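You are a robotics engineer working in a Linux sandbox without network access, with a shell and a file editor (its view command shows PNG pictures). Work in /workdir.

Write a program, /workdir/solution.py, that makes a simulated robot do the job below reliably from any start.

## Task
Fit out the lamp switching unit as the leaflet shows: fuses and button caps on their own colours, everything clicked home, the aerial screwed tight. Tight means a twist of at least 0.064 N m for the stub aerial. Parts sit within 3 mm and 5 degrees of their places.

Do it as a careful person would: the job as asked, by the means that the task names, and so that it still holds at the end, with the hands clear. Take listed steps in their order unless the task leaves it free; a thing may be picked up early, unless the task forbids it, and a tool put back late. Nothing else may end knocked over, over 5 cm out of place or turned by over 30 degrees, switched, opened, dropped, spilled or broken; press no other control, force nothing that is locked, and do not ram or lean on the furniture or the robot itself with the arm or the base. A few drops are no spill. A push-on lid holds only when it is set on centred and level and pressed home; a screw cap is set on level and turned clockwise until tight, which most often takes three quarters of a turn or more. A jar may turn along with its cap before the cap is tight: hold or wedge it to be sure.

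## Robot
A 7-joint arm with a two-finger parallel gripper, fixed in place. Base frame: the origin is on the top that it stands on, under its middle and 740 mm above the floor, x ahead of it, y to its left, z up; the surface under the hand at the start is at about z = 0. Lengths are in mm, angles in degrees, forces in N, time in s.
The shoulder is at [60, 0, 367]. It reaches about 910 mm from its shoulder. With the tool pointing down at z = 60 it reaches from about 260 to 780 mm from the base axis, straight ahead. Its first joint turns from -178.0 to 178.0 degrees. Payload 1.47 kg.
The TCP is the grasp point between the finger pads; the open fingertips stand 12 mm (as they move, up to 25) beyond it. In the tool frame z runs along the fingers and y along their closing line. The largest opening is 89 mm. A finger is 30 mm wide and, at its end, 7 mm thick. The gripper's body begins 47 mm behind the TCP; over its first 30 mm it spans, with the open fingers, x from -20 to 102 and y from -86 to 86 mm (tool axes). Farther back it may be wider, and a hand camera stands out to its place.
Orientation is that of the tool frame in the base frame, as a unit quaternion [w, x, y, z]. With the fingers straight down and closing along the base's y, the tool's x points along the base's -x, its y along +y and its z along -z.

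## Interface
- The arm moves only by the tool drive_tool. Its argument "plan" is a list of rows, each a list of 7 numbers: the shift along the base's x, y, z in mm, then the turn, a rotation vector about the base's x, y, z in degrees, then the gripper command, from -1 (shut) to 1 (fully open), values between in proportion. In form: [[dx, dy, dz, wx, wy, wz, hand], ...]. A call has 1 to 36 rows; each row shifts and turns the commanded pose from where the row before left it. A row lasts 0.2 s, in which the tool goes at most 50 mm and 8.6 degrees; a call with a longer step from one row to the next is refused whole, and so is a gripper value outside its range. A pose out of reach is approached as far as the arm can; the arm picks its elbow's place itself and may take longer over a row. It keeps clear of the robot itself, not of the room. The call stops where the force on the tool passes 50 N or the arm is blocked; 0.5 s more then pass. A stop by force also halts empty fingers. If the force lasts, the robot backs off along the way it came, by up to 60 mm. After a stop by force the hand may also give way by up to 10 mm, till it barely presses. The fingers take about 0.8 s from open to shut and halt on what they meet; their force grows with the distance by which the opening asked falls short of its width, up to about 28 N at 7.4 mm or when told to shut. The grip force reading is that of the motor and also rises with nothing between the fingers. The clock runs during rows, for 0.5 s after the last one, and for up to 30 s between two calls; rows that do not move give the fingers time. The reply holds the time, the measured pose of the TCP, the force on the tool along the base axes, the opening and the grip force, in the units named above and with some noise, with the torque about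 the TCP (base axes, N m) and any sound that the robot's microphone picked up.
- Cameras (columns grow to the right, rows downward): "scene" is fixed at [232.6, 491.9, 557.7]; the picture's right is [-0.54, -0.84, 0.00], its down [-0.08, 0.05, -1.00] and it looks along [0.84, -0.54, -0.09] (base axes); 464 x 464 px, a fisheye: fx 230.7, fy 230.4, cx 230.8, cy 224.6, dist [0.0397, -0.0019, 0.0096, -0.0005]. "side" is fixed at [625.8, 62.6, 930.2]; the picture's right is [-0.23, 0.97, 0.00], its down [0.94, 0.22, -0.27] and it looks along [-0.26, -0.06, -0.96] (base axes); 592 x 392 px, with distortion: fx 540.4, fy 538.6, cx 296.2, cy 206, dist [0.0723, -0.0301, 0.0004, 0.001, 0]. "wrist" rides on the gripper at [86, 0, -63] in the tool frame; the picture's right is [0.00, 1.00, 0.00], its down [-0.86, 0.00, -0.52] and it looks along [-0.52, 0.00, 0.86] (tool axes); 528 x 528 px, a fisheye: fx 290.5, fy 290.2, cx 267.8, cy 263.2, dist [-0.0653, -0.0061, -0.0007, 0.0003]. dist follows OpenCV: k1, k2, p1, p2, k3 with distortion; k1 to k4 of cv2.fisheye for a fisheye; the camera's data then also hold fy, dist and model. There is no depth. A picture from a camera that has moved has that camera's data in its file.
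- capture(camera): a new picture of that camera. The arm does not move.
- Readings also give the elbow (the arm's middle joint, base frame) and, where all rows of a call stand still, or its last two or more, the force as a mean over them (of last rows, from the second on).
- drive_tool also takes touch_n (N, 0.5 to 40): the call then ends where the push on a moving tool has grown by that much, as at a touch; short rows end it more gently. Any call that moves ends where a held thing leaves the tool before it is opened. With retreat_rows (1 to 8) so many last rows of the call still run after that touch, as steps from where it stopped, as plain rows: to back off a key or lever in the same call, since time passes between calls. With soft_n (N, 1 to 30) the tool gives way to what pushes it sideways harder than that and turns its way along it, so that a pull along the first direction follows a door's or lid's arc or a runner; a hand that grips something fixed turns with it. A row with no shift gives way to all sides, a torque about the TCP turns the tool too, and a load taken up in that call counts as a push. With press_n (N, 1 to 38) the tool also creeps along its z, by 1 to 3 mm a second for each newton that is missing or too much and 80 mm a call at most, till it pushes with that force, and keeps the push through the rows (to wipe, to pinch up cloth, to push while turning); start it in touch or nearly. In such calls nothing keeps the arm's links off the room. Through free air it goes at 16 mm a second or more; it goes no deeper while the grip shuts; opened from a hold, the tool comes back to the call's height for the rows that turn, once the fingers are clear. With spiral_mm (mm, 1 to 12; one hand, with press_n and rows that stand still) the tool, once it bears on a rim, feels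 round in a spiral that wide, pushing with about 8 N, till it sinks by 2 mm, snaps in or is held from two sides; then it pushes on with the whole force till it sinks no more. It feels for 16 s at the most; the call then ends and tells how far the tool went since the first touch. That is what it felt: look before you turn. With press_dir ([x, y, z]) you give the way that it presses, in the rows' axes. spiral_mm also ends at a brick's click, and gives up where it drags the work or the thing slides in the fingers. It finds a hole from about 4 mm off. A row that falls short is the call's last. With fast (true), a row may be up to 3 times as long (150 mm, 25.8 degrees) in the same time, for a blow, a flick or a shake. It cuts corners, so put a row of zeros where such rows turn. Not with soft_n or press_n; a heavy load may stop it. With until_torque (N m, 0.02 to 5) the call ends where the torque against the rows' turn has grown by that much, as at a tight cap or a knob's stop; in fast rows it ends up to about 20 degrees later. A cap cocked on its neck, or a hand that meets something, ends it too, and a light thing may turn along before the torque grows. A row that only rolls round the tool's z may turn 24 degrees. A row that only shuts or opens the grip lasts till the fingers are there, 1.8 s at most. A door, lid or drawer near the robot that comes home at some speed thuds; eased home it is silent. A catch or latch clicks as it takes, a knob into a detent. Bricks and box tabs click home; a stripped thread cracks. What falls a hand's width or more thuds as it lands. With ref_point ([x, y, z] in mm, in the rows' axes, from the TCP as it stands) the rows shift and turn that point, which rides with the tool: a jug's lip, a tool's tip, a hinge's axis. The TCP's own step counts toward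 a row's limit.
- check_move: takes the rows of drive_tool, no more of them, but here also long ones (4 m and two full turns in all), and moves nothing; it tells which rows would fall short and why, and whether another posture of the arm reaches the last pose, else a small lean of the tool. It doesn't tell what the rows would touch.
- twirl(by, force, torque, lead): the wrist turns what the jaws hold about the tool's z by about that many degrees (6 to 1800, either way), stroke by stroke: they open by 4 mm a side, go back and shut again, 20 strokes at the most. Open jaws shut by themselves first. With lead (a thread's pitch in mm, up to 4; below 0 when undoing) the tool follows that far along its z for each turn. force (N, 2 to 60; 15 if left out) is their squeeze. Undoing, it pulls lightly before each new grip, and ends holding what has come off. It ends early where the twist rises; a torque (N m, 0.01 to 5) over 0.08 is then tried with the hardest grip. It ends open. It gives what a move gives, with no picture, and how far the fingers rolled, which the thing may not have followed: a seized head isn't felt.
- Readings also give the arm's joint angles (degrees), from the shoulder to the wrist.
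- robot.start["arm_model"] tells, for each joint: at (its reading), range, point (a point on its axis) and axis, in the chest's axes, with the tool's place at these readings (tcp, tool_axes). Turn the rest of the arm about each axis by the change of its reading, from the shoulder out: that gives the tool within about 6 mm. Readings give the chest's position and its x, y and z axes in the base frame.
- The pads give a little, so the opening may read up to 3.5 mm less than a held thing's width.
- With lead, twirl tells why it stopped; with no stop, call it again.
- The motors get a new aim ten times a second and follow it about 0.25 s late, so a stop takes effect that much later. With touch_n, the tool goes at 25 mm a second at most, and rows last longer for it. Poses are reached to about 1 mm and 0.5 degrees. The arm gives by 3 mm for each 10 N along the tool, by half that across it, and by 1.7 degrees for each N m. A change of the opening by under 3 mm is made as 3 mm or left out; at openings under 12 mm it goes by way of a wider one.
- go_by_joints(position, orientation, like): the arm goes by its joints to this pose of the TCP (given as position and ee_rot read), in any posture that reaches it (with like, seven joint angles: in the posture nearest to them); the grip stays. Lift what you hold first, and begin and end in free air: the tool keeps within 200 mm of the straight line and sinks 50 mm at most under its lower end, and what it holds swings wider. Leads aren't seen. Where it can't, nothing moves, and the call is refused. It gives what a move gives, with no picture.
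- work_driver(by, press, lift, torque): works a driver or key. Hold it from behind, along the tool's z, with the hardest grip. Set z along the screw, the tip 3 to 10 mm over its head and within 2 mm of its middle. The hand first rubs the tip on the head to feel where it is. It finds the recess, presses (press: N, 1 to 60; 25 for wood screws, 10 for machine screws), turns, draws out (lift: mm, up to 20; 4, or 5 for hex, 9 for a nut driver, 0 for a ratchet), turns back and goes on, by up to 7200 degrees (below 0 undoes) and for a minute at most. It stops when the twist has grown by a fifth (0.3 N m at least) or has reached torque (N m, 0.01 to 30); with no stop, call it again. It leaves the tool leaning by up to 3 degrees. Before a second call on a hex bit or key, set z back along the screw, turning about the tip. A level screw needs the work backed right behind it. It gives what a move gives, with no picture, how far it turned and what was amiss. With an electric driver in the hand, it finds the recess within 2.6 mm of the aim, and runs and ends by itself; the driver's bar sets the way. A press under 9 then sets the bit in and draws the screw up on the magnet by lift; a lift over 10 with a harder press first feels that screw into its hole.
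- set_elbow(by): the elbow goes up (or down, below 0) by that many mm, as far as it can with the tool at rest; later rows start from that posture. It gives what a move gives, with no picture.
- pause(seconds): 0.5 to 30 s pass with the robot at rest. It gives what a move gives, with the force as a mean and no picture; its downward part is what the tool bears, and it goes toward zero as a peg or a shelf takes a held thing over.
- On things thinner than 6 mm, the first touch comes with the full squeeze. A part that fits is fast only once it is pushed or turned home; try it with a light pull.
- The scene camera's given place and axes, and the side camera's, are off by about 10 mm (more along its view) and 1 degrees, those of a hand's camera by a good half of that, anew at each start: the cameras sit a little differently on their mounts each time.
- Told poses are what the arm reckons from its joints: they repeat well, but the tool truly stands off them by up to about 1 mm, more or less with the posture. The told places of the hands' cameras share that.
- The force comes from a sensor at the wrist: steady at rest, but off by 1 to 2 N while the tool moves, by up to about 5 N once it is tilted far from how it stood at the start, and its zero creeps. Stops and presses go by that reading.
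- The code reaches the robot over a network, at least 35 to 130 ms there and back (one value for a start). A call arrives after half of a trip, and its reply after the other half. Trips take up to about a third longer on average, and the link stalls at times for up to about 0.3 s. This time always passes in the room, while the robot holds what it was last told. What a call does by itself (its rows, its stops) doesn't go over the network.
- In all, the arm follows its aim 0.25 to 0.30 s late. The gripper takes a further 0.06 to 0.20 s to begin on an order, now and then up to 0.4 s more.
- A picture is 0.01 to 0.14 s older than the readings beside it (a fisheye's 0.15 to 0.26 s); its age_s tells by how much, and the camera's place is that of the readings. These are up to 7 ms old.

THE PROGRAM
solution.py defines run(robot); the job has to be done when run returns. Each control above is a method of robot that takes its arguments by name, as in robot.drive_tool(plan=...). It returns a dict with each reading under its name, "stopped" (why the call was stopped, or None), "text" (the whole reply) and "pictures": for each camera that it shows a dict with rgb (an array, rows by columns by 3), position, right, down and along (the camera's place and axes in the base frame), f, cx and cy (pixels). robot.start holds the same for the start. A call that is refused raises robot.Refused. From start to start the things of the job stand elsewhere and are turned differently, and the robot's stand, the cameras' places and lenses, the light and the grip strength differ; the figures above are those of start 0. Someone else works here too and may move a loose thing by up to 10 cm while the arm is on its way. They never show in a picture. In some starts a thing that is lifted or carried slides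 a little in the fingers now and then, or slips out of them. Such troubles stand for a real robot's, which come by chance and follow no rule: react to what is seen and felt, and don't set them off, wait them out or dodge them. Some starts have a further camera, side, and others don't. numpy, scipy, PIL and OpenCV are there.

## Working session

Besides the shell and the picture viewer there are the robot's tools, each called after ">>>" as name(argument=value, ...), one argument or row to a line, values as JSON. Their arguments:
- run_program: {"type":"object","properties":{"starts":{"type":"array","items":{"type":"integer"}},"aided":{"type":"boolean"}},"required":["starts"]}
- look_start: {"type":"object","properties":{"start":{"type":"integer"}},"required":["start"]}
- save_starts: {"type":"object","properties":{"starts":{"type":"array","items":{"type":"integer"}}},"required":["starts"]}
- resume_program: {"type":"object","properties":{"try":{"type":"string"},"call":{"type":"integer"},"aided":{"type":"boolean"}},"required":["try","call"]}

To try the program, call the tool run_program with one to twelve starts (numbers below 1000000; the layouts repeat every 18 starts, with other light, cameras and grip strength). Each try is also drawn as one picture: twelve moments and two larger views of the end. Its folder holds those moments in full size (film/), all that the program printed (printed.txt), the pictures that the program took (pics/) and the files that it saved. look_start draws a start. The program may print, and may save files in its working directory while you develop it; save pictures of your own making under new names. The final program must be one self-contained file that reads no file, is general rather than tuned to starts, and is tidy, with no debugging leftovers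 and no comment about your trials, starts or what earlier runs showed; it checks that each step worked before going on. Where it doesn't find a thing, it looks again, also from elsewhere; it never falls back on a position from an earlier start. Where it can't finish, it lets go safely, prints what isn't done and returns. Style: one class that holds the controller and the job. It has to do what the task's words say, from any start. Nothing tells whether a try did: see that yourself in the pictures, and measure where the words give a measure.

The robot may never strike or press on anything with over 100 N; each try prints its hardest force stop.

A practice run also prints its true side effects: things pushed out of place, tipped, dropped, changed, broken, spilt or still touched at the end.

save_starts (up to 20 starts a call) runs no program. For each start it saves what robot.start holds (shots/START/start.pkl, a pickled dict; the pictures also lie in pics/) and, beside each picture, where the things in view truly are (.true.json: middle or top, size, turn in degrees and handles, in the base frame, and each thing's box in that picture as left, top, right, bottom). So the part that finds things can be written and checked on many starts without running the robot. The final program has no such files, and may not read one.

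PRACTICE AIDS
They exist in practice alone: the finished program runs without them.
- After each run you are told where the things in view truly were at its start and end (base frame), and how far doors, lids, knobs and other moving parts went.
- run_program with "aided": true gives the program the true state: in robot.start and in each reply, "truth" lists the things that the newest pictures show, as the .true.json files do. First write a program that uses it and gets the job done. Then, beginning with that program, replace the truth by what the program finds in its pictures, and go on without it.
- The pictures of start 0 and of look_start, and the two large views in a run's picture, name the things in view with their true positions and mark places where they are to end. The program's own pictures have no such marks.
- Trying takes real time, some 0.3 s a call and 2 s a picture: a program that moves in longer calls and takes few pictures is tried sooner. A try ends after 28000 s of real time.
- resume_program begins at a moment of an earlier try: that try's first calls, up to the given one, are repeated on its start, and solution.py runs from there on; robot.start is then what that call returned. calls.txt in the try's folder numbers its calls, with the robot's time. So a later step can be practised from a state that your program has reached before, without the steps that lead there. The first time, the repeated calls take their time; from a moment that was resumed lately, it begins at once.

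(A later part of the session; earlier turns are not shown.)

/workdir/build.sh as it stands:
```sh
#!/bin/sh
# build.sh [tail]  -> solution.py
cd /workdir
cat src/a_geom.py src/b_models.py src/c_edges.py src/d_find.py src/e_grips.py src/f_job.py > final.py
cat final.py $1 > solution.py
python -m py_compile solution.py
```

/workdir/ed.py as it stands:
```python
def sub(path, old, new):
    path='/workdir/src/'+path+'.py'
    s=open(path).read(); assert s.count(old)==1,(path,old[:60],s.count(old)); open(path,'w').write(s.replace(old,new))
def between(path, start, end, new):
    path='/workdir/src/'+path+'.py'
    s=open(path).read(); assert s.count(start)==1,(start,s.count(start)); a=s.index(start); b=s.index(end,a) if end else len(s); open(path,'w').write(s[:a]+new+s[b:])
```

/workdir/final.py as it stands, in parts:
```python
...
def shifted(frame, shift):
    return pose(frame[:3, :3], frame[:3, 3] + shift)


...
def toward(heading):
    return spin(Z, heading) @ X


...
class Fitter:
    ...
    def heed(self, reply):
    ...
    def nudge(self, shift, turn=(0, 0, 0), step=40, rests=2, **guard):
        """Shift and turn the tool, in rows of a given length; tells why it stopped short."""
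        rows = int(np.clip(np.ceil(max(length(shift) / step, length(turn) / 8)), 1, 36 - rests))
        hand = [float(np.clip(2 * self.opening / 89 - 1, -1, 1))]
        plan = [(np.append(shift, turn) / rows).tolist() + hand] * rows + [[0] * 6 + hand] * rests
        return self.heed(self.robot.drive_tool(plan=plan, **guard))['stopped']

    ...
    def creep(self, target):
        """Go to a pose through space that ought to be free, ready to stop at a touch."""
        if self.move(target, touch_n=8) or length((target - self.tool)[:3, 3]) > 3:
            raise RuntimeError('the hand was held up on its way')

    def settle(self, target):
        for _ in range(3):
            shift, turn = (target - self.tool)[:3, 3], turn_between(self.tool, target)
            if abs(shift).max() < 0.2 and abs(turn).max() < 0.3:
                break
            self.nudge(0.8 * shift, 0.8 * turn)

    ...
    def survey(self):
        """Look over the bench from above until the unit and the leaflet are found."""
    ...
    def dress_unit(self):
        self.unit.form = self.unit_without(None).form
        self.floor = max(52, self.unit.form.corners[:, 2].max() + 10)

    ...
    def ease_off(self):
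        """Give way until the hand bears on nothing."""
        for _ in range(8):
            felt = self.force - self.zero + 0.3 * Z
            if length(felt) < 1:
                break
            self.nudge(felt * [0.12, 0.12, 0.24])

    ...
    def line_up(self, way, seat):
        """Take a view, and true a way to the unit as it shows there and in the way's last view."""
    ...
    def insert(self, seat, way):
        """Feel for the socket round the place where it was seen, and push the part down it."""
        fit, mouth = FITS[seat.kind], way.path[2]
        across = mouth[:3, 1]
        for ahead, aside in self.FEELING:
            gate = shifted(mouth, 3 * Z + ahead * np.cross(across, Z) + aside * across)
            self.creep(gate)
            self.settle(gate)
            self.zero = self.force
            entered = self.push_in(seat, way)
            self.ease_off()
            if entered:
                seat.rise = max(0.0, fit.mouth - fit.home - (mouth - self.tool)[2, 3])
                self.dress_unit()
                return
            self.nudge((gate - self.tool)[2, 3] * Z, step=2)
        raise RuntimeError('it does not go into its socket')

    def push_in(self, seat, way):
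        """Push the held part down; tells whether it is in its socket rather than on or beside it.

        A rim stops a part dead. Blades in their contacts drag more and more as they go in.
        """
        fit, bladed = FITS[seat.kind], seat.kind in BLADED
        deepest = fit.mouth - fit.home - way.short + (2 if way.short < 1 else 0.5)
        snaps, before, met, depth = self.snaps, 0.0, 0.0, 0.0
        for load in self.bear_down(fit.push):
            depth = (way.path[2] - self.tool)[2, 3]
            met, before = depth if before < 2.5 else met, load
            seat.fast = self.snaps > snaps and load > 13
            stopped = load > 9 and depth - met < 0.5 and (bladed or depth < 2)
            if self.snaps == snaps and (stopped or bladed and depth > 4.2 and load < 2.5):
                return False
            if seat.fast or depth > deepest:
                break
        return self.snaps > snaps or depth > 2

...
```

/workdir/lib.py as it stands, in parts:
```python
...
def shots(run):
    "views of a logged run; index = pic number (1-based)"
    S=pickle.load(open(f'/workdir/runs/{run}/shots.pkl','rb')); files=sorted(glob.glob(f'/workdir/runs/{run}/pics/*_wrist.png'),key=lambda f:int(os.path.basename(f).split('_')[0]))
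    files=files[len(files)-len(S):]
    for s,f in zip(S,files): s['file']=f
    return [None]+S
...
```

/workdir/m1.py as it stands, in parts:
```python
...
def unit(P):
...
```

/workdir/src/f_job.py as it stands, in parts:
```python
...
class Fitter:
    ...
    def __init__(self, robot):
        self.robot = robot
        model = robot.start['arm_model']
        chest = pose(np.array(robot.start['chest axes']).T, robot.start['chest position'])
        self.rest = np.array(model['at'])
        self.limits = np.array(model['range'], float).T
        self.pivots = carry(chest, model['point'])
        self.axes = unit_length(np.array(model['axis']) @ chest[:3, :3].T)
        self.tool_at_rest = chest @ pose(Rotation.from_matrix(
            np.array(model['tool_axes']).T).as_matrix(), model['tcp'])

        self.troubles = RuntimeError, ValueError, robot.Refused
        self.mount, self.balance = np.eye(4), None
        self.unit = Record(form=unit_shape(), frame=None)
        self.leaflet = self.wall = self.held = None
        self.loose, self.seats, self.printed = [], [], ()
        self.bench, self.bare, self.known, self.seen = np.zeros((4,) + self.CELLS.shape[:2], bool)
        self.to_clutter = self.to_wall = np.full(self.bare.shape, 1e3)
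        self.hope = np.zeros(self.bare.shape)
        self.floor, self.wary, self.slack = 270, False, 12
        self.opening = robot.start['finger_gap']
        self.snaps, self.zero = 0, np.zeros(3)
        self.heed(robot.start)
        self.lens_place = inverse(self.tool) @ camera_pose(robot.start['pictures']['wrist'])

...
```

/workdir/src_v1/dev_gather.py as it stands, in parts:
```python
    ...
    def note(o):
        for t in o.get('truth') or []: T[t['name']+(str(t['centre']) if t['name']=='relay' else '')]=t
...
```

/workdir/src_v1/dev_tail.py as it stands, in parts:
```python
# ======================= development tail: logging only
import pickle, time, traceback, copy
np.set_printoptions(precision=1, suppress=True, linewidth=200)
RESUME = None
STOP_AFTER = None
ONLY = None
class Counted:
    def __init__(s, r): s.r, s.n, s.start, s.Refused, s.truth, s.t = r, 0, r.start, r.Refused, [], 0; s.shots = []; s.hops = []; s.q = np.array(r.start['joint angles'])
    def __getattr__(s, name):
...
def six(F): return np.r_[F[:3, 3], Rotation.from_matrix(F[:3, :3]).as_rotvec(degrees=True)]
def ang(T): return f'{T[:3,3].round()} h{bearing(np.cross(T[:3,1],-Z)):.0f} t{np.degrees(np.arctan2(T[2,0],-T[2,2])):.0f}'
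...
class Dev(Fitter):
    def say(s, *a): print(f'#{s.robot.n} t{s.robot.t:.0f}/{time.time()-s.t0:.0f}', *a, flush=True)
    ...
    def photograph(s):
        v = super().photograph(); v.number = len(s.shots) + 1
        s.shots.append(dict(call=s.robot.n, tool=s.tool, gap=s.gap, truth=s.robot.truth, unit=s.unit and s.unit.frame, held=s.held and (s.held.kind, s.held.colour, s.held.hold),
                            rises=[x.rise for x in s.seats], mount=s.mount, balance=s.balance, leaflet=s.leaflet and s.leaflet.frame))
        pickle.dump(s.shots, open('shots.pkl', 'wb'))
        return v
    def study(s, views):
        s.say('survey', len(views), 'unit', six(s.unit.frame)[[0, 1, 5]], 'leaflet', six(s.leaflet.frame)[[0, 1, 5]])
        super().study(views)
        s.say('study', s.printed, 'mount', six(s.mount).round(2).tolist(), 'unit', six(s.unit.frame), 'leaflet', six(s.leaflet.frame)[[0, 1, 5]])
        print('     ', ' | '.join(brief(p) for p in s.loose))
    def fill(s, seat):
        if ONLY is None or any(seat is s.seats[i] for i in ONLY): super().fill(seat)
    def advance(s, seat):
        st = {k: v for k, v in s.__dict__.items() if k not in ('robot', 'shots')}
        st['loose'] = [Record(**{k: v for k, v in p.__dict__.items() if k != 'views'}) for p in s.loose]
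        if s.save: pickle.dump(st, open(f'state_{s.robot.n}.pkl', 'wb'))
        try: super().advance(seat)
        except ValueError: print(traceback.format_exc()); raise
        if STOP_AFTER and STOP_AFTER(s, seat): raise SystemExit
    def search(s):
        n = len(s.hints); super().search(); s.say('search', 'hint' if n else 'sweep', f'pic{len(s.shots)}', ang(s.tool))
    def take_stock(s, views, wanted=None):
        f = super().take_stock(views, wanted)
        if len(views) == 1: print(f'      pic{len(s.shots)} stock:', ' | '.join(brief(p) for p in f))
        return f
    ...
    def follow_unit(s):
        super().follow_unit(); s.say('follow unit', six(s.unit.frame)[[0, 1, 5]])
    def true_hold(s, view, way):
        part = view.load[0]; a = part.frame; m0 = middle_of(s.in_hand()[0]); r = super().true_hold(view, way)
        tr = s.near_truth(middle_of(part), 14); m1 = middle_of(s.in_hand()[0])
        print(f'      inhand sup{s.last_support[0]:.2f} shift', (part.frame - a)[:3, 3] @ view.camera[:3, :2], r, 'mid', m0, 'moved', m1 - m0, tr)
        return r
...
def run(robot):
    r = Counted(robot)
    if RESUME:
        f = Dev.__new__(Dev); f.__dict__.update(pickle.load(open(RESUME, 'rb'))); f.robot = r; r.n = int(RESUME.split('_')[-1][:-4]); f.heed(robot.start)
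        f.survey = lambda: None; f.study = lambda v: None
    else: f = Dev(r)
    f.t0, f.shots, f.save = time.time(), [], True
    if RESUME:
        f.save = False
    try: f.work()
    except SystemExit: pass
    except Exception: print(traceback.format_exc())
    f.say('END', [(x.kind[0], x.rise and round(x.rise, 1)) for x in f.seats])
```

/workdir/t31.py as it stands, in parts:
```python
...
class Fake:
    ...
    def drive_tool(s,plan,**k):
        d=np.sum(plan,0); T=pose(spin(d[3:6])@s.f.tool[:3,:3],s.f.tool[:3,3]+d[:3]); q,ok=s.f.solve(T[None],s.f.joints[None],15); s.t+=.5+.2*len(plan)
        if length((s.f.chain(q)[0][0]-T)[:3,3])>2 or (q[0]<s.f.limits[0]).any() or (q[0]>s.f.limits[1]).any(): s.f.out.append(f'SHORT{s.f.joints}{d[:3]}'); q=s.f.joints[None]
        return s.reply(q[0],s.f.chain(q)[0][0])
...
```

```bash
cd /workdir; cat src/c_edges.py src/d_find.py
```

```text
# ---------------------------------------------------------------- the fisheye on the wrist

def camera_pose(picture):
    axes = np.array([picture['right'], picture['down'], picture['along']], float).T
    return pose(Rotation.from_matrix(axes).as_matrix(), picture['position'])


def make_view(picture, tool, gap, mount):
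    """A picture with its lens, the pose of the hand and the corrected pose of the camera."""
    angles = np.linspace(0, 1.3, 600)
    told = camera_pose(picture)
    return Record(raw=np.asarray(picture['rgb'], np.uint8), told=told, camera=told @ mount,
                  focal=np.array([picture['f'], picture['fy']]), angles=angles,
                  centre=np.array([picture['cx'], picture['cy']]),
                  lens=np.append(np.asarray(picture['dist'])[::-1], 1),
                  hand=Record(form=hand_shape(round(gap, 1)), frame=tool), load=[])


def bent(view, angles):
    return angles * np.polyval(view.lens, angles * angles)


def project(view, points):
    local = (points - view.camera[:3, 3]) @ view.camera[:3, :3]
    radius = np.hypot(local[..., 0], local[..., 1]) + 1e-9
    angles = np.minimum(np.arctan2(radius, local[..., 2]), view.angles[-1])
    return local[..., :2] * (bent(view, angles) / radius)[..., None] * view.focal + view.centre


def rays_through(view, pixels):
    flat = (pixels - view.centre) / view.focal
    angles = np.interp(length(flat), bent(view, view.angles), view.angles)[..., None]
    local = np.concatenate([unit_length(flat) * np.sin(angles), np.cos(angles)], -1)
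    return local @ view.camera[:3, :3].T


def on_plane(view, pixels, height):
    rays, eye = rays_through(view, pixels), view.camera[:3, 3]
    return eye + rays * (height - eye[2]) / np.minimum(rays[..., 2:], -1e-3)


def in_frame(view, pixels, border=0):
    size = np.array(view.rgb.shape[1::-1])
    return (((pixels >= border) & (pixels <= size - 1 - border)).all(-1)
            & (length(pixels - view.centre) < 0.52 * size[0] - border))


# ---------------------------------------------------------------- fitting outlines

def outline(view, thing, scene):
    """Points on a thing's visible edges, their normals in the picture and their contrast."""
    form, frame, eye = thing.form, thing.frame, view.camera[:3, 3]
    starts, ends, left, right, owner = form.edges
    front = form.normals @ carry(inverse(frame), eye) > form.levels
    shade = 0.5 + 0.5 * (form.normals @ frame[2, :3]).clip(0)
    crease = front[left] & front[right] & (abs(shade[left] - shade[right]) > 0.3)
    chosen = np.flatnonzero(((front[left] != front[right]) | crease)
                            & (form.materials[owner] != OTHER))
    starts, ends = carry(frame, starts), carry(frame, ends)
    spans = length(project(view, starts[chosen]) - project(view, ends[chosen]))
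    counts = np.clip(np.round(spans / 2.5), 1, 30).astype(int)
    edge, spans = np.repeat(chosen, counts), np.repeat(spans, counts)
    share = np.concatenate([(np.arange(n) + 0.5) / n for n in counts])
    runs, crease, own = (ends - starts)[edge], crease[edge], form.materials[owner[edge]]
    inner, outer = np.where(front[left], [left, right], [right, left])[:, edge]
    points = starts[edge] + share[:, None] * runs
    sights, ranges, pixels = unit_length(points - eye), length(points - eye), project(view, points)

    outward = unit_length(np.cross(sights, runs))
    widths = [((points - carry(frame, form.centres[face])) * outward).sum(1) / ranges * view.focal[0]
              for face in (inner, outer)]
    outward *= np.sign(widths[0])[:, None]
    probes = np.vstack([sights + outward * step / view.focal[0] for step in (-2, -0.3, 0.3, 2.2)])
    met, seen = (column.reshape(4, -1) for column in cast(scene, eye, probes))
    contrast = (PALETTE[seen[2]] * np.where(crease, shade[outer], 0.8)[:, None]
                - PALETTE[own] * shade[inner, None]) @ (np.eye(3) - 0.2)
    good = ((seen[0] == own) & (seen[1] == own) & (seen[2] == seen[3]) & (seen[2] != OTHER)
            & (met[1:3].min(0) > ranges - 4) & (length(contrast) > 18)
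            & ((seen[2] == own) == crease) & (~crease | (np.abs(widths).min(0) > 1.5))
            & ((spans < 12) | (abs(share - 0.5) < 0.5 - 2 / spans.clip(1)))
            & (spans > 0.5) & in_frame(view, pixels, 6))
    normals = unit_length(project(view, points + 1e-3 * runs) - pixels)[:, ::-1] * [1, -1]
    normals *= np.sign((normals * (project(view, points + outward / 10) - pixels)).sum(1))[:, None]
    return Record(points=points[good], pixels=pixels[good], normals=normals[good],
                  contrast=unit_length(contrast[good]), owner=owner[edge][good])


def edge_offsets(view, line, reach):
    """How far, in pixels, the picture's edges lie outside an outline, and how plain they are."""
    steps = np.arange(-reach - 4, reach + 4.01, 0.25)
    places = line.pixels[:, None] + steps[:, None] * line.normals[:, None]
    along = line.normals[:, None, ::-1] * [1, -1]
    profile = np.mean([cv2.remap(view.rgb, (places + side * along).astype(np.float32), None,
                                 cv2.INTER_LINEAR) for side in (-1, 0, 1)], 0) / 255
    rise = ((profile[:, 8:] - profile[:, :-8]) @ (np.eye(3) - 0.2) * line.contrast[:, None]).sum(2)
    liking = np.exp(-0.5 * (steps[4:-4] / (1.2 * reach)) ** 2) * (abs(steps[4:-4]) <= reach)
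    best, rows = (rise * liking).argmax(1) + 4, np.arange(len(rise))
    light = profile[rows[:, None], best[:, None] + np.arange(-9, 10)] ** 2.2
    inner, outer = light[:, :2].mean(1), light[:, -2:].mean(1)
    mixed = ((light.mean(1) - inner) * (outer - inner)).sum(1) / (length(outer - inner) ** 2 + 1e-9)
    fine = (0.5 - mixed) * 19 / 4
    return steps[best] + fine.clip(-2, 2), np.clip(rise[rows, best - 4] / 0.08, 0, 1) * (abs(fine) < 1.3)


def edge_terms(view, thing, scene, reach):
    """An outline with its offsets and their change, per mm, as its points move in the room."""
    line = outline(view, thing, scene)
    line.offsets, line.weights = (edge_offsets(view, line, reach) if len(line.points)
                                  else np.zeros((2, 0)))
    line.slopes = np.stack([((project(view, line.points + 0.01 * axis) - line.pixels)
                             * line.normals).sum(1) / 0.01 for axis in np.eye(3)], 1)
    return line


def levers(line, frame):
    """Change of the offsets with a shift and turn of the outline along a frame's own axes."""
    turns = np.radians(np.cross(line.points - frame[:3, 3], line.slopes))
    return np.hstack([line.slopes @ frame[:3, :3], turns @ frame[:3, :3]])


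def joined(lines):
    return (np.concatenate([line.offsets for line in lines]),
            np.concatenate([line.weights for line in lines]))


def robust_step(slopes, offsets, weights, drift, spread, reach):
    """The step that best meets the offsets, stray ones aside, and the spread of the unknowns."""
    step = np.zeros(len(spread))
    for _ in range(8):
        misses = (offsets - slopes @ step) / max(0.3, reach / 5)
        trust = weights / (1 + misses ** 2) / (0.6 * max(1, reach / 3)) ** 2
        normal = slopes.T @ (slopes * trust[:, None]) + np.diag(1 / np.square(spread))
        step = np.linalg.solve(normal, slopes.T @ (trust * offsets) - drift / np.square(spread))
    return step


def refine(views, thing, others, spread, reaches, axes=np.eye(3)):
    """Fit a thing's frame to its outlines; gives the share of them that the pictures bear out.

    spread limits the three shifts and three turns along the given axes, about the thing's middle.
    """
    drift, support = np.zeros(6), 0.0
    for reach in reaches:
        lines = [edge_terms(view, thing, [thing, view.hand] + view.load + others, reach)
                 for view in views]
        offsets, weights = joined(lines)
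        if len(offsets) < 8:
            return 0.0
        pivot = pose(axes, middle_of(thing))
        slopes = np.vstack([levers(line, pivot) for line in lines])
        step = robust_step(slopes, offsets, weights, drift, spread, reach)
        thing.frame, drift = pivot @ twist(step) @ inverse(pivot) @ thing.frame, drift + step
        support = np.mean(weights * (abs(offsets - slopes @ step) < 1))
    return support


def middle_of(thing):
    corners = thing.form.corners
    return carry(thing.frame, (corners.min(0) + corners.max(0)) / 2)


def calibrate(views, unit, mount, reaches):
    """Fit the camera's mount together with the unit, allowing for the arm's small errors."""
    spread = np.concatenate([[6, 6, 6, 0.7, 0.7, 0.7], [20, 20, 0.5, 0.1, 0.1, 10]]
                            + [[0.4, 0.4, 0.4, 0.06, 0.06, 0.06]] * len(views))
    drift = np.zeros(len(spread))
    for reach in reaches:
        lines = [edge_terms(view, unit, [unit, view.hand], reach) for view in views]
        slopes = []
        for index, (view, line) in enumerate(zip(views, lines)):
            rows = np.zeros((len(line.points), len(views) + 2, 6))
            rows[:, 0], rows[:, 1] = -levers(line, view.camera), levers(line, unit.frame)
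            rows[:, index + 2] = levers(line, view.hand.frame)
            slopes.append(rows.reshape(-1, len(spread)))
        step = robust_step(np.vstack(slopes), *joined(lines), drift, spread, reach)
        mount, unit.frame = mount @ twist(step[:6]), unit.frame @ twist(step[6:12])
        drift[:12] += step[:12]
        for view in views:
            view.camera = view.told @ mount
    return mount


# ---------------------------------------------------------------- finding things by colour

AKIN = dict.fromkeys(('yellow', 'brass', 'orange'), ('yellow', 'brass', 'orange'))
RESTS = dict(fuse=[spin(X, 90), spin(Y, 90), spin(X, 180), np.eye(3)],
             cap=[np.eye(3), spin(X, 90), spin(X, 180)],
             relay=[spin(X, 90), np.eye(3), spin(Y, 90), spin(X, 180)],
             radio=[np.eye(3), spin(X, 180), spin(Y, 75), spin(Y, -75)],
             aerial=[spin(X, 94), np.eye(3)], rack=[np.eye(3)])


def chroma_of(rgb):
    total = rgb.sum(-1) + 15
    return ((rgb[..., 0] - rgb[..., 1]) / total,
            (rgb[..., 2] - (rgb[..., 0] + rgb[..., 1]) / 2) / total, total)


def colour_balance(pictures):
    """Gains that give the bench top, the commonest bluish colour in view, its usual hue."""
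    rgb = np.vstack([cv2.blur(np.asarray(p, np.float32), (3, 3))[::3, ::3].reshape(-1, 3)
                     for p in pictures])
    chroma, usual = np.stack(chroma_of(rgb)[:2], 1), chroma_of(PALETTE[TABLE])[:2]
    cells, index, counts = np.unique(np.round(chroma / 0.015), axis=0, return_inverse=True,
                                     return_counts=True)
    peak = np.argmax(counts * np.exp(-0.5 * (length(cells * 0.015 - usual) / 0.05) ** 2))
    near = length(chroma - chroma[index.ravel() == peak].mean(0)) < 0.025
    gains = PALETTE[TABLE] / np.median(rgb[near], 0)
    return (gains / gains.mean()).astype(np.float32)


def read_colours(view, balance):
    """Balance a view and work out how well each pixel suits each material."""
    view.rgb = view.raw * balance
    red, blue, total = chroma_of(cv2.GaussianBlur(view.rgb, (0, 0), 0.7))
    misses = []
    for _, (a, b), (c, d), scatter, _ in LOOKS.values():
        share = (((red - a) * (c - a) + (blue - b) * (d - b)) / ((c - a) ** 2 + (d - b) ** 2)).clip(0, 1)
        misses.append(((red - a - share * (c - a)) ** 2 + (blue - b - share * (d - b)) ** 2)
                      / scatter ** 2)
    bench = total[misses[TABLE] < 2]
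    level = float(np.median(bench)) if len(bench) > 3000 else 343.0
    view.rgb *= 343 / level
    light = np.log(total / level)
    view.suits = np.array([np.exp(-0.5 * (miss + ((light - light.clip(*look[4])) / 0.2) ** 2))
                           for miss, look in zip(misses, LOOKS.values())], np.float16)
    view.floor = view.suits[TABLE]


def forget(view, hiding):
    """Start explaining a view afresh, knowing only what hides the bench."""
    grid = np.dstack(np.indices(view.floor.shape)[::-1])
    view.rays = rays_through(view, grid[::2, ::2].reshape(-1, 2) + 0.5).astype(np.float32)
    view.open = in_frame(view, grid, 2)
    view.open[int(view.centre[1] + 0.53 * view.focal[1]):] = False
    view.ground = view.floor.copy()
    explain(view, [view.hand, Record(form=STAND, frame=np.eye(4))] + hiding)


def explain(view, things):
    """Take the pixels that known things account for out of the search for new ones."""
    seen = cast(things, view.camera[:3, 3], view.rays)[1].reshape(view.open[::2, ::2].shape)
    for material in set(np.unique(seen)) - {TABLE}:
        covered = cv2.resize(cv2.dilate((seen == material).astype(np.uint8), np.ones((3, 3))),
                             view.open.shape[::-1], interpolation=cv2.INTER_NEAREST) > 0
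        if material in (FINGER, OTHER):
            view.open &= ~covered
        else:
            view.ground[covered] = np.maximum(view.ground[covered], view.suits[material][covered])


def pixels_of(view, points):
    """Row and column of the pixels that show the points, and whether the view is open there."""
    pixels = project(view, points)
    columns, rows = np.moveaxis(np.round(pixels).astype(int), -1, 0)
    where = rows.clip(0, view.open.shape[0] - 1), columns.clip(0, view.open.shape[1] - 1)
    return where, view.open[where] & in_frame(view, pixels)


def likeness(views, form, frames, thinning=1):
    """For each frame: the pixels' net vote for the shape lying so, their count, the share seen."""
    keep = np.flatnonzero(form.materials[form.owner] != OTHER)[::thinning]
    points, materials = carry(frames, form.points[keep]), form.materials[form.owner[keep]]
    outward = form.outward[keep] @ frames[:, :3, :3].swapaxes(1, 2)
    votes, count, whole = np.zeros((3, len(frames)))
    for view in views:
        sights = view.camera[:3, 3] - points
        sizes = ((outward * sights).sum(-1).clip(0) / length(sights) ** 3
                 * form.areas[keep] * thinning * view.focal.prod())
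        where, shown = pixels_of(view, points)
        odds = view.suits[(materials,) + where] - np.maximum(view.ground[where], 0.25)
        votes += (sizes * shown * odds).sum(1)
        count += (sizes * shown).sum(1)
        whole += sizes.sum(1)
    return votes, count + 1e-6, count / (whole + 1e-6)


def agreement(views, thing):
    votes, count, _ = likeness(views, thing.form, thing.frame[None], 2)
    return votes[0] / count[0]


def is_plain(part, least):
    """Whether a part's colours and outlines, taken together, bear out where it is thought to be."""
    return part.match + part.support > least and min(part.match, part.support) > 0.1


def climb(score, frame, pivot, spread, rounds=4, axes=np.eye(3)):
    """Improve a frame by trying ever smaller shifts and turns along the given axes."""
    random = np.random.default_rng(0)
    for scale in 0.55 ** np.arange(rounds):
        steps = random.normal(size=(50, 6)) * spread * scale
        steps[0] = 0
        about = pose(axes, carry(frame, pivot))
        moves = np.tile(np.eye(4), (len(steps), 1, 1))
        moves[:, :3, :3], moves[:, :3, 3] = spin(steps[:, 3:]), steps[:, :3]
        frames = about @ moves @ inverse(about) @ frame
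        scores = score(frames)
        frame = frames[scores.argmax()]
    return scores.max(), frame


def broad(mask, cells):
    """The parts of a mask that are at least so many cells wide."""
    return cv2.morphologyEx(mask.astype(np.uint8), cv2.MORPH_OPEN, np.ones((cells, cells)))


def blobs(view, colour, least, most):
    """Pixels at the middles of unexplained patches of a colour, within a range of sizes in mm2."""
    mask = (view.suits[MATERIALS.index(colour)] - view.ground > 0.35) & view.open
    _, _, stats, middles = cv2.connectedComponentsWithStats(mask.astype(np.uint8))
    places, eye = on_plane(view, middles[1:], 5), view.camera[:3, 3]
    areas = stats[1:, 4] * length(places - eye) ** 2 / view.focal.prod()
    return middles[1:][(areas > least) & (areas < most) & (stats[1:, 4] > 7)
                       & (length(places - eye) < 800) & (length(places) < 1000)]


def surround(views, place, radius):
    """The share of a ring round a place that is bench top or otherwise accounted for."""
    ring = place + radius * spin(Z * np.arange(0, 360, 10)[:, None])[:, :, 0]
    looks = [(view,) + pixels_of(view, ring) for view in views]
    return (sum(((view.ground[where] > 0.25) & shown).sum() for view, where, shown in looks)
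            / max(8 * len(views), sum(shown.sum() for _, _, shown in looks)))


def views_of(views, place, most=3):
    showing = [view for view in views if pixels_of(view, place)[1]]
    return sorted(showing, key=lambda view: length(view.camera[:3, 3] - place))[:most]


def resting(form, axes, support=0.0):
    """The frame of a shape that lies turned so on a level support, its origin over zero."""
    return pose(axes, Z * (support - (form.corners @ axes[2]).min()))


def heart_of(form, colour):
    """The middle of those surfaces of a shape that have a colour."""
    own = form.materials[form.owner] == MATERIALS.index(colour)
    return np.average(form.points[own], 0, form.areas[own])


def lay(views, pixel, kind, colour, supports, spread=(2.5, 2.5, 0, 0, 0, 7), rounds=3):
    """The best way for a part to lie so that its colour shows at a pixel of the first view."""
    def score(frames):
        return likeness(views, form, frames, 2)[0]

    form = part_shape(kind, colour)
    heart, yaws = heart_of(form, colour), pose_stack(spin(Z * np.arange(0, 360, 15)[:, None]))
    found = []
    for (rank, axes), support in itertools.product(enumerate(RESTS[kind]), supports):
        frames = yaws @ resting(form, axes, support)
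        hearts = carry(frames, heart[None])[:, 0]
        frames[:, :3, 3] += on_plane(views[0], pixel, hearts[0, 2]) - hearts
        votes, frame = climb(score, frames[score(frames).argmax()], heart, spread, rounds)
        found.append((votes - 0.08 * abs(votes) * (rank > 0), frame))
    votes, frame = max(found, key=lambda entry: entry[0])
    return Record(kind=kind, colour=colour, form=form, frame=frame, votes=votes, views=views)


def pose_stack(axes):
    frames = np.tile(np.eye(4), (len(axes), 1, 1))
    frames[:, :3, :3] = axes
    return frames


def find_parts(views, kinds, supports, wanted=lambda place: True):
    """Parts in unexplained patches; where readings compete for a patch, the best one gets it."""
    guesses = []
    for kind, colour in kinds:
        sizes, radius = ((500, 6000), 90) if kind == 'rack' else ((20, 1800), 42)
        seeds = [(view, pixel, on_plane(view, pixel, 7)) for view in views
                 for pixel in blobs(view, colour, *sizes)]
        done = []
        for view, pixel, place in sorted(seeds, key=lambda s: length(s[0].camera[:3, 3] - s[2])):
            if any(length(place - other) < 18 for other in done) or not wanted(place):
                continue
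            showing = [view] + [other for other in views_of(views, place) if other is not view][:2]
            if surround(showing, place, radius) > 0.6:
                done.append(place)
                guesses.append(lay(showing, pixel, kind, colour, supports(place)))
    found = []
    for guess in sorted(guesses, key=lambda guess: -guess.votes):
        votes, count, _ = likeness(guess.views, guess.form, guess.frame[None])
        guess.match = votes[0] / count[0]
        if guess.match > 0.15 and votes[0] > max(10, 0.5 * guess.votes):
            found.append(guess)
            for view in views:
                explain(view, [guess])
    return found


def find_unit(views, form):
    """The frame at which the unit best suits the large green patches, and how well."""
    yaws = pose_stack(spin(Z * np.arange(0, 360, 12)[:, None]))
    shifts = [(x, y, 0) for x in range(-60, 61, 20) for y in range(-60, 61, 20)]
    places = [on_plane(view, pixel, BOARD) for view in views
              for pixel in blobs(view, 'green', 4000, 50000)]
    best, done = (0.0, None), []
    for place in places:
        if any(length(place - other) < 50 for other in done):
            continue
        done.append(place)
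        showing = views_of(views, place)
        frames = np.vstack([pose(place=place * [1, 1, 0] + shift) @ yaws for shift in shifts])
        for first in frames[np.argsort(-likeness(showing, form, frames, 13)[0])[:3]]:
            for axes in (np.eye(3), spin(Z, 180)):
                _, frame = climb(lambda tried: likeness(showing, form, tried, 3)[0],
                                 first @ pose(axes), 0 * Z, [8, 8, 0, 0, 0, 4])
                votes, count, seen = likeness(showing, form, frame[None])
                match = votes[0] / count[0] * min(1, seen[0] / 0.5)
                best = max(best, (match, frame), key=lambda entry: entry[0])
    return best


def on_leaflet(places):
    """Points of the leaflet's face, from how far across it and up from its foot they lie."""
    return LEAFLET_FOOT + np.array(list(places), float) @ [X, LEAFLET_SLOPE]


def in_front(view, frames):
    """Whether the camera is on the printed side of the leaflet at each frame."""
    sights = view.camera[:3, 3] - carry(frames, LEAFLET_FOOT[None])[:, 0]
    return (sights * (frames[:, :3, :3] @ np.cross(X, LEAFLET_SLOPE))).sum(1) > 20


def find_leaflet(views, wanted=lambda frame: True):
    """The frame at which the leaflet's white margin and green drawings show best, and how well."""
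    margin = [(x, 0) for x in np.linspace(-195, 195, 14)]
    margin += [(x, up) for x in (-210, 210) for up in np.linspace(10, 250, 9)]
    sides = np.repeat(np.eye(3), [14, 9, 9], 0)
    probes = [on_leaflet(margin + step * sides @ [(0, 1), (1, 0), (-1, 0)]) for step in (16, -16)]
    probes.append(on_leaflet((x + aside, up) for x, up in DRAWINGS for aside in (-20, 0, 20)))
    tints = [[cv2.blur(view.suits[MATERIALS.index(material)].astype(np.float32), (size, size))
              for material, size in (('grey', 3), ('green', 7))] for view in views]

    def score(frames):
        edges = ink = 0
        for view, (white, green) in zip(views, tints):
            (inner, shown), (outer, also), (drawn, too) = (
                pixels_of(view, carry(frames, points)) for points in probes)
            paper = np.maximum(white[inner], green[inner])
            votes = paper * (0.3 + view.floor[outer]) - view.floor[inner] - 0.3
            edges = edges + (votes * shown * also) @ sides * in_front(view, frames)[:, None]
            ink = ink + ((green[drawn].clip(0, 0.4) - 0.1) * too).sum(1) * in_front(view, frames)
        return np.minimum(edges.sum(1) + 2 * edges.min(1) + 5 * ink, 15 * ink)

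    frames = []
    for view in views:
        bench = broad(view.floor > 0.3, 5)
        for contour in cv2.findContours(bench, cv2.RETR_LIST, cv2.CHAIN_APPROX_NONE)[0]:
            if len(contour) > 150:
                rim = on_plane(view, contour[::5, 0].astype(float), 0)
                for place, run in zip(rim, np.roll(rim, 4, 0) - np.roll(rim, -4, 0)):
                    frames += [pose(spin(Z, bearing(side * run)), place) @ pose(place=-LEAFLET_FOOT)
                               for side in (-1, 1) if 200 < length(place) < 1100]
    frames = np.array(list(filter(wanted, frames)))
    if not len(frames):
        return 0.0, None
    return max((climb(score, first, LEAFLET_FOOT, [12, 12, 0, 0, 0, 3], 5)
                for first in frames[np.argsort(-score(frames))[:8]]), key=lambda entry: entry[0])


def leaflet_misfit(view, frame):
    """How many points show bench where the leaflet should be, or paper just off its foot."""
    face = on_leaflet(itertools.product(range(-190, 191, 20), (22, 45, 70)))
    before = [(x, -ahead, 0) for x in range(-190, 191, 20) for ahead in (115, 135)]
    beside = on_leaflet(itertools.product((-270, -250, -230, 230, 250, 270), (10, 20, 30)))
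    misfit = 0
    for points, material in ((face, 'table'), (before, 'white'), (beside, 'white')):
        points = carry(frame, points)
        where, shown = pixels_of(view, points)
        shown &= length(points - view.camera[:3, 3]) < 550
        misfit += (shown & (view.suits[MATERIALS.index(material)][where] > 0.5)).sum()
    return misfit * in_front(view, frame[None])[0]


def refit_leaflet(views, leaflet):
    face = Record(form=LEAFLET_FACE, frame=leaflet.frame)
    refine(views, face, [], [10, 10, 0.01, 0.01, 0.01, 3], (10, 6, 3))
    leaflet.frame = face.frame


def showing(view, part, others):
    """The share of a part's unhidden surface that has its own colour in a view."""
    form, eye = part.form, view.camera[:3, 3]
    sights = carry(part.frame, form.points) - eye
    sizes = -(form.outward @ part.frame[:3, :3].T * unit_length(sights)).sum(1) * form.areas
    unhidden = cast([part, view.hand] + others, eye, unit_length(sights))[0] > length(sights) - 0.1
    sizes = sizes.clip(0) * unhidden
    suits = view.suits[(form.materials[form.owner],) + pixels_of(view, eye + sights)[0]]
    return sizes @ suits / (sizes.sum() + 1)


def standing_height(view, seat, home, unit):
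    """How far above its home a part shows in its socket, or None if it isn't there."""
    fit, best = FITS[seat.kind], (0.15, None)
    for rise in np.arange(0, fit.mouth - fit.home + 1, 2):
        part = Record(form=seat.form, frame=shifted(home, rise * Z))
        support = refine([view], part, [unit], [0.15, 0.15, 2, 0.5, 0.5, 0.3], (3, 2, 2))
        score = support * showing(view, part, [unit])
        if score > best[0]:
            best = score, float((part.frame - home)[2, 3])
    return best[1]
```

```bash
cd /workdir
python - <<'E'
from ed import *
sub('dev_tail', '''    def study(s, views):
        s.say('survey', len(views), 'unit', six(s.unit.frame)[[0, 1, 5]], 'leaflet', six(s.leaflet.frame)[[0, 1, 5]])
        super().study(views)
''', '''    def survey(s):
        views = super().survey()
        s.say('survey', len(views), 'unit', six(s.unit.frame)[[0, 1, 5]], 'leaflet', six(s.leaflet.frame)[[0, 1, 5]])
        return views
    def study(s):
        if RESUME: return
        super().study()
''')
sub('dev_tail', "if k not in ('robot', 'shots')}", "if k not in ('robot', 'shots', 'troubles')}")
sub('dev_tail', "        if s.save: pickle", "        if time.time() - s.t0 > CAP: raise SystemExit\n        if s.save: pickle")
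sub('dev_tail', "ONLY = None\n", "ONLY = None\nCAP = 4200\n")
between('dev_tail', "    def search(s):", "    def take_stock", '''    def search(s, turn):
        super().search(turn); s.say('search', f'pic{len(s.shots)}', ang(s.tool))
''')
sub('dev_tail', "        super().follow_unit(); s.say('follow unit', six(s.unit.frame)[[0, 1, 5]])", "        r = super().follow_unit(); s.say('follow unit', r, six(s.unit.frame)[[0, 1, 5]]); return r")
sub('dev_tail', "        f.survey = lambda: None; f.study = lambda v: None\n", "        f.troubles = RuntimeError, ValueError, robot.Refused\n")
sub('dev_tail', "        v = super().photograph(); v.number = len(s.shots) + 1\n        s.shots.append(", "        try: return super().photograph()\n        finally: s.note()\n    def note(s):\n        s.shots.append(")
sub('dev_tail', "        pickle.dump(s.shots, open('shots.pkl', 'wb'))\n        return v\n", "        pickle.dump(s.shots, open('shots.pkl', 'wb'))\n")
sub('dev_tail', "for x in f.seats])", "for x in f.seats], 'MB', resource.getrusage(resource.RUSAGE_SELF).ru_maxrss // 1000, 'cpu', round(time.process_time()))")
sub('dev_tail', "import pickle, time, traceback, copy", "import pickle, time, traceback, copy, resource")
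sub('f_job', '''            self.zero = self.force
            entered = self.push_in(seat, way)
''', '''            self.zero = self.force
            if seat.kind == 'radio' and self.nudge(-6 * Z, step=0.6, touch_n=2):
                self.wriggle()
            entered = self.push_in(seat, way)
''')
sub('f_job', '''    def push_in(self, seat, way):''', '''    def wriggle(self):
        """Circle out and back under a light push, so that a part on a rim finds its way in."""
        angles = np.linspace(0, 1260, 36)
        track = 2 * np.sin(np.pi * (angles / angles[-1]) ** 1.6)[:, None] * toward(angles[:, None])
        plan = [step.tolist() + [0, 0, 0, -1] for step in np.diff(track, axis=0)]
        self.heed(self.robot.drive_tool(plan=plan, press_n=4, press_dir=[0, 0, -1]))

    def push_in(self, seat, way):''')
E
cat > src/dev_spiral.py <<'E'

ONLY=[9]
def _insert(s, seat, way):
    mouth = way.path[2]; ax = s.unit.frame[:3,:3]
    offs = [(0.9,0.9),(-1,-1),(1.7,-1),(-1,1.7),(-1.3,0),(0,0)]
    for off in offs:
        gate = shifted(mouth, 3*Z + ax@np.r_[off,0]); s.creep(gate); s.settle(gate); s.zero=s.force; t=s.robot.t
        r = s.nudge(-6*Z, step=0.6, touch_n=2)
        print('off',off,'touch',bool(r),((s.tool-mouth)[:3,3]@ax), s.force-s.zero)
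        if r:
            s.wriggle()
            print('   wriggle',((s.tool-mouth)[:3,3]@ax), s.force-s.zero, 't',s.robot.t-t)
        s.ease_off(); print('   eased',((s.tool-mouth)[:3,3]@ax))
        if off is offs[-1]: break
        s.nudge((gate-s.tool)[2,3]*Z, step=2)
        way.views = []
        v=s.line_up(way,seat); s.true_hold(v,way); mouth=way.path[2]
    print('push',s.push_in(seat,way)); s.ease_off(); seat.rise=0.0; s.dress_unit()
Dev.insert=_insert
def _work(s):
    s.study(); s.fill(s.seats[9])
Dev.work=_work
E
cat src/dev_tail.py src/dev_spiral.py > tmp/tail.py; ./build.sh tmp/tail.py; python -c "
from final import *
a=np.linspace(0,1260,36); print(toward(a[:,None]).shape); t=2*np.sin(np.pi*(a/a[-1])**1.6)[:,None]*toward(a[:,None]); print(np.round(t[:,:2],1).tolist())"
```

```text
(36, 3)
[[0.0, 0.0], [0.0, 0.0], [0.0, 0.1], [-0.0, 0.1], [-0.2, 0.1], [-0.3, 0.0], [-0.3, -0.2], [-0.1, -0.5], [0.2, -0.6], [0.6, -0.4], [0.8, -0.0], [0.8, 0.6], [0.3, 1.0], [-0.4, 1.1], [-1.1, 0.8], [-1.4, 0.0], [-1.3, -0.9], [-0.5, -1.6], [0.5, -1.7], [1.5, -1.1], [1.9, -0.0], [1.6, 1.2], [0.6, 1.9], [-0.6, 1.9], [-1.6, 1.2], [-1.9, 0.0], [-1.5, -1.1], [-0.5, -1.7], [0.5, -1.5], [1.2, -0.9], [1.3, -0.0], [0.9, 0.6], [0.3, 0.8], [-0.2, 0.5], [-0.2, 0.2], [-0.0, 0.0]]
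```

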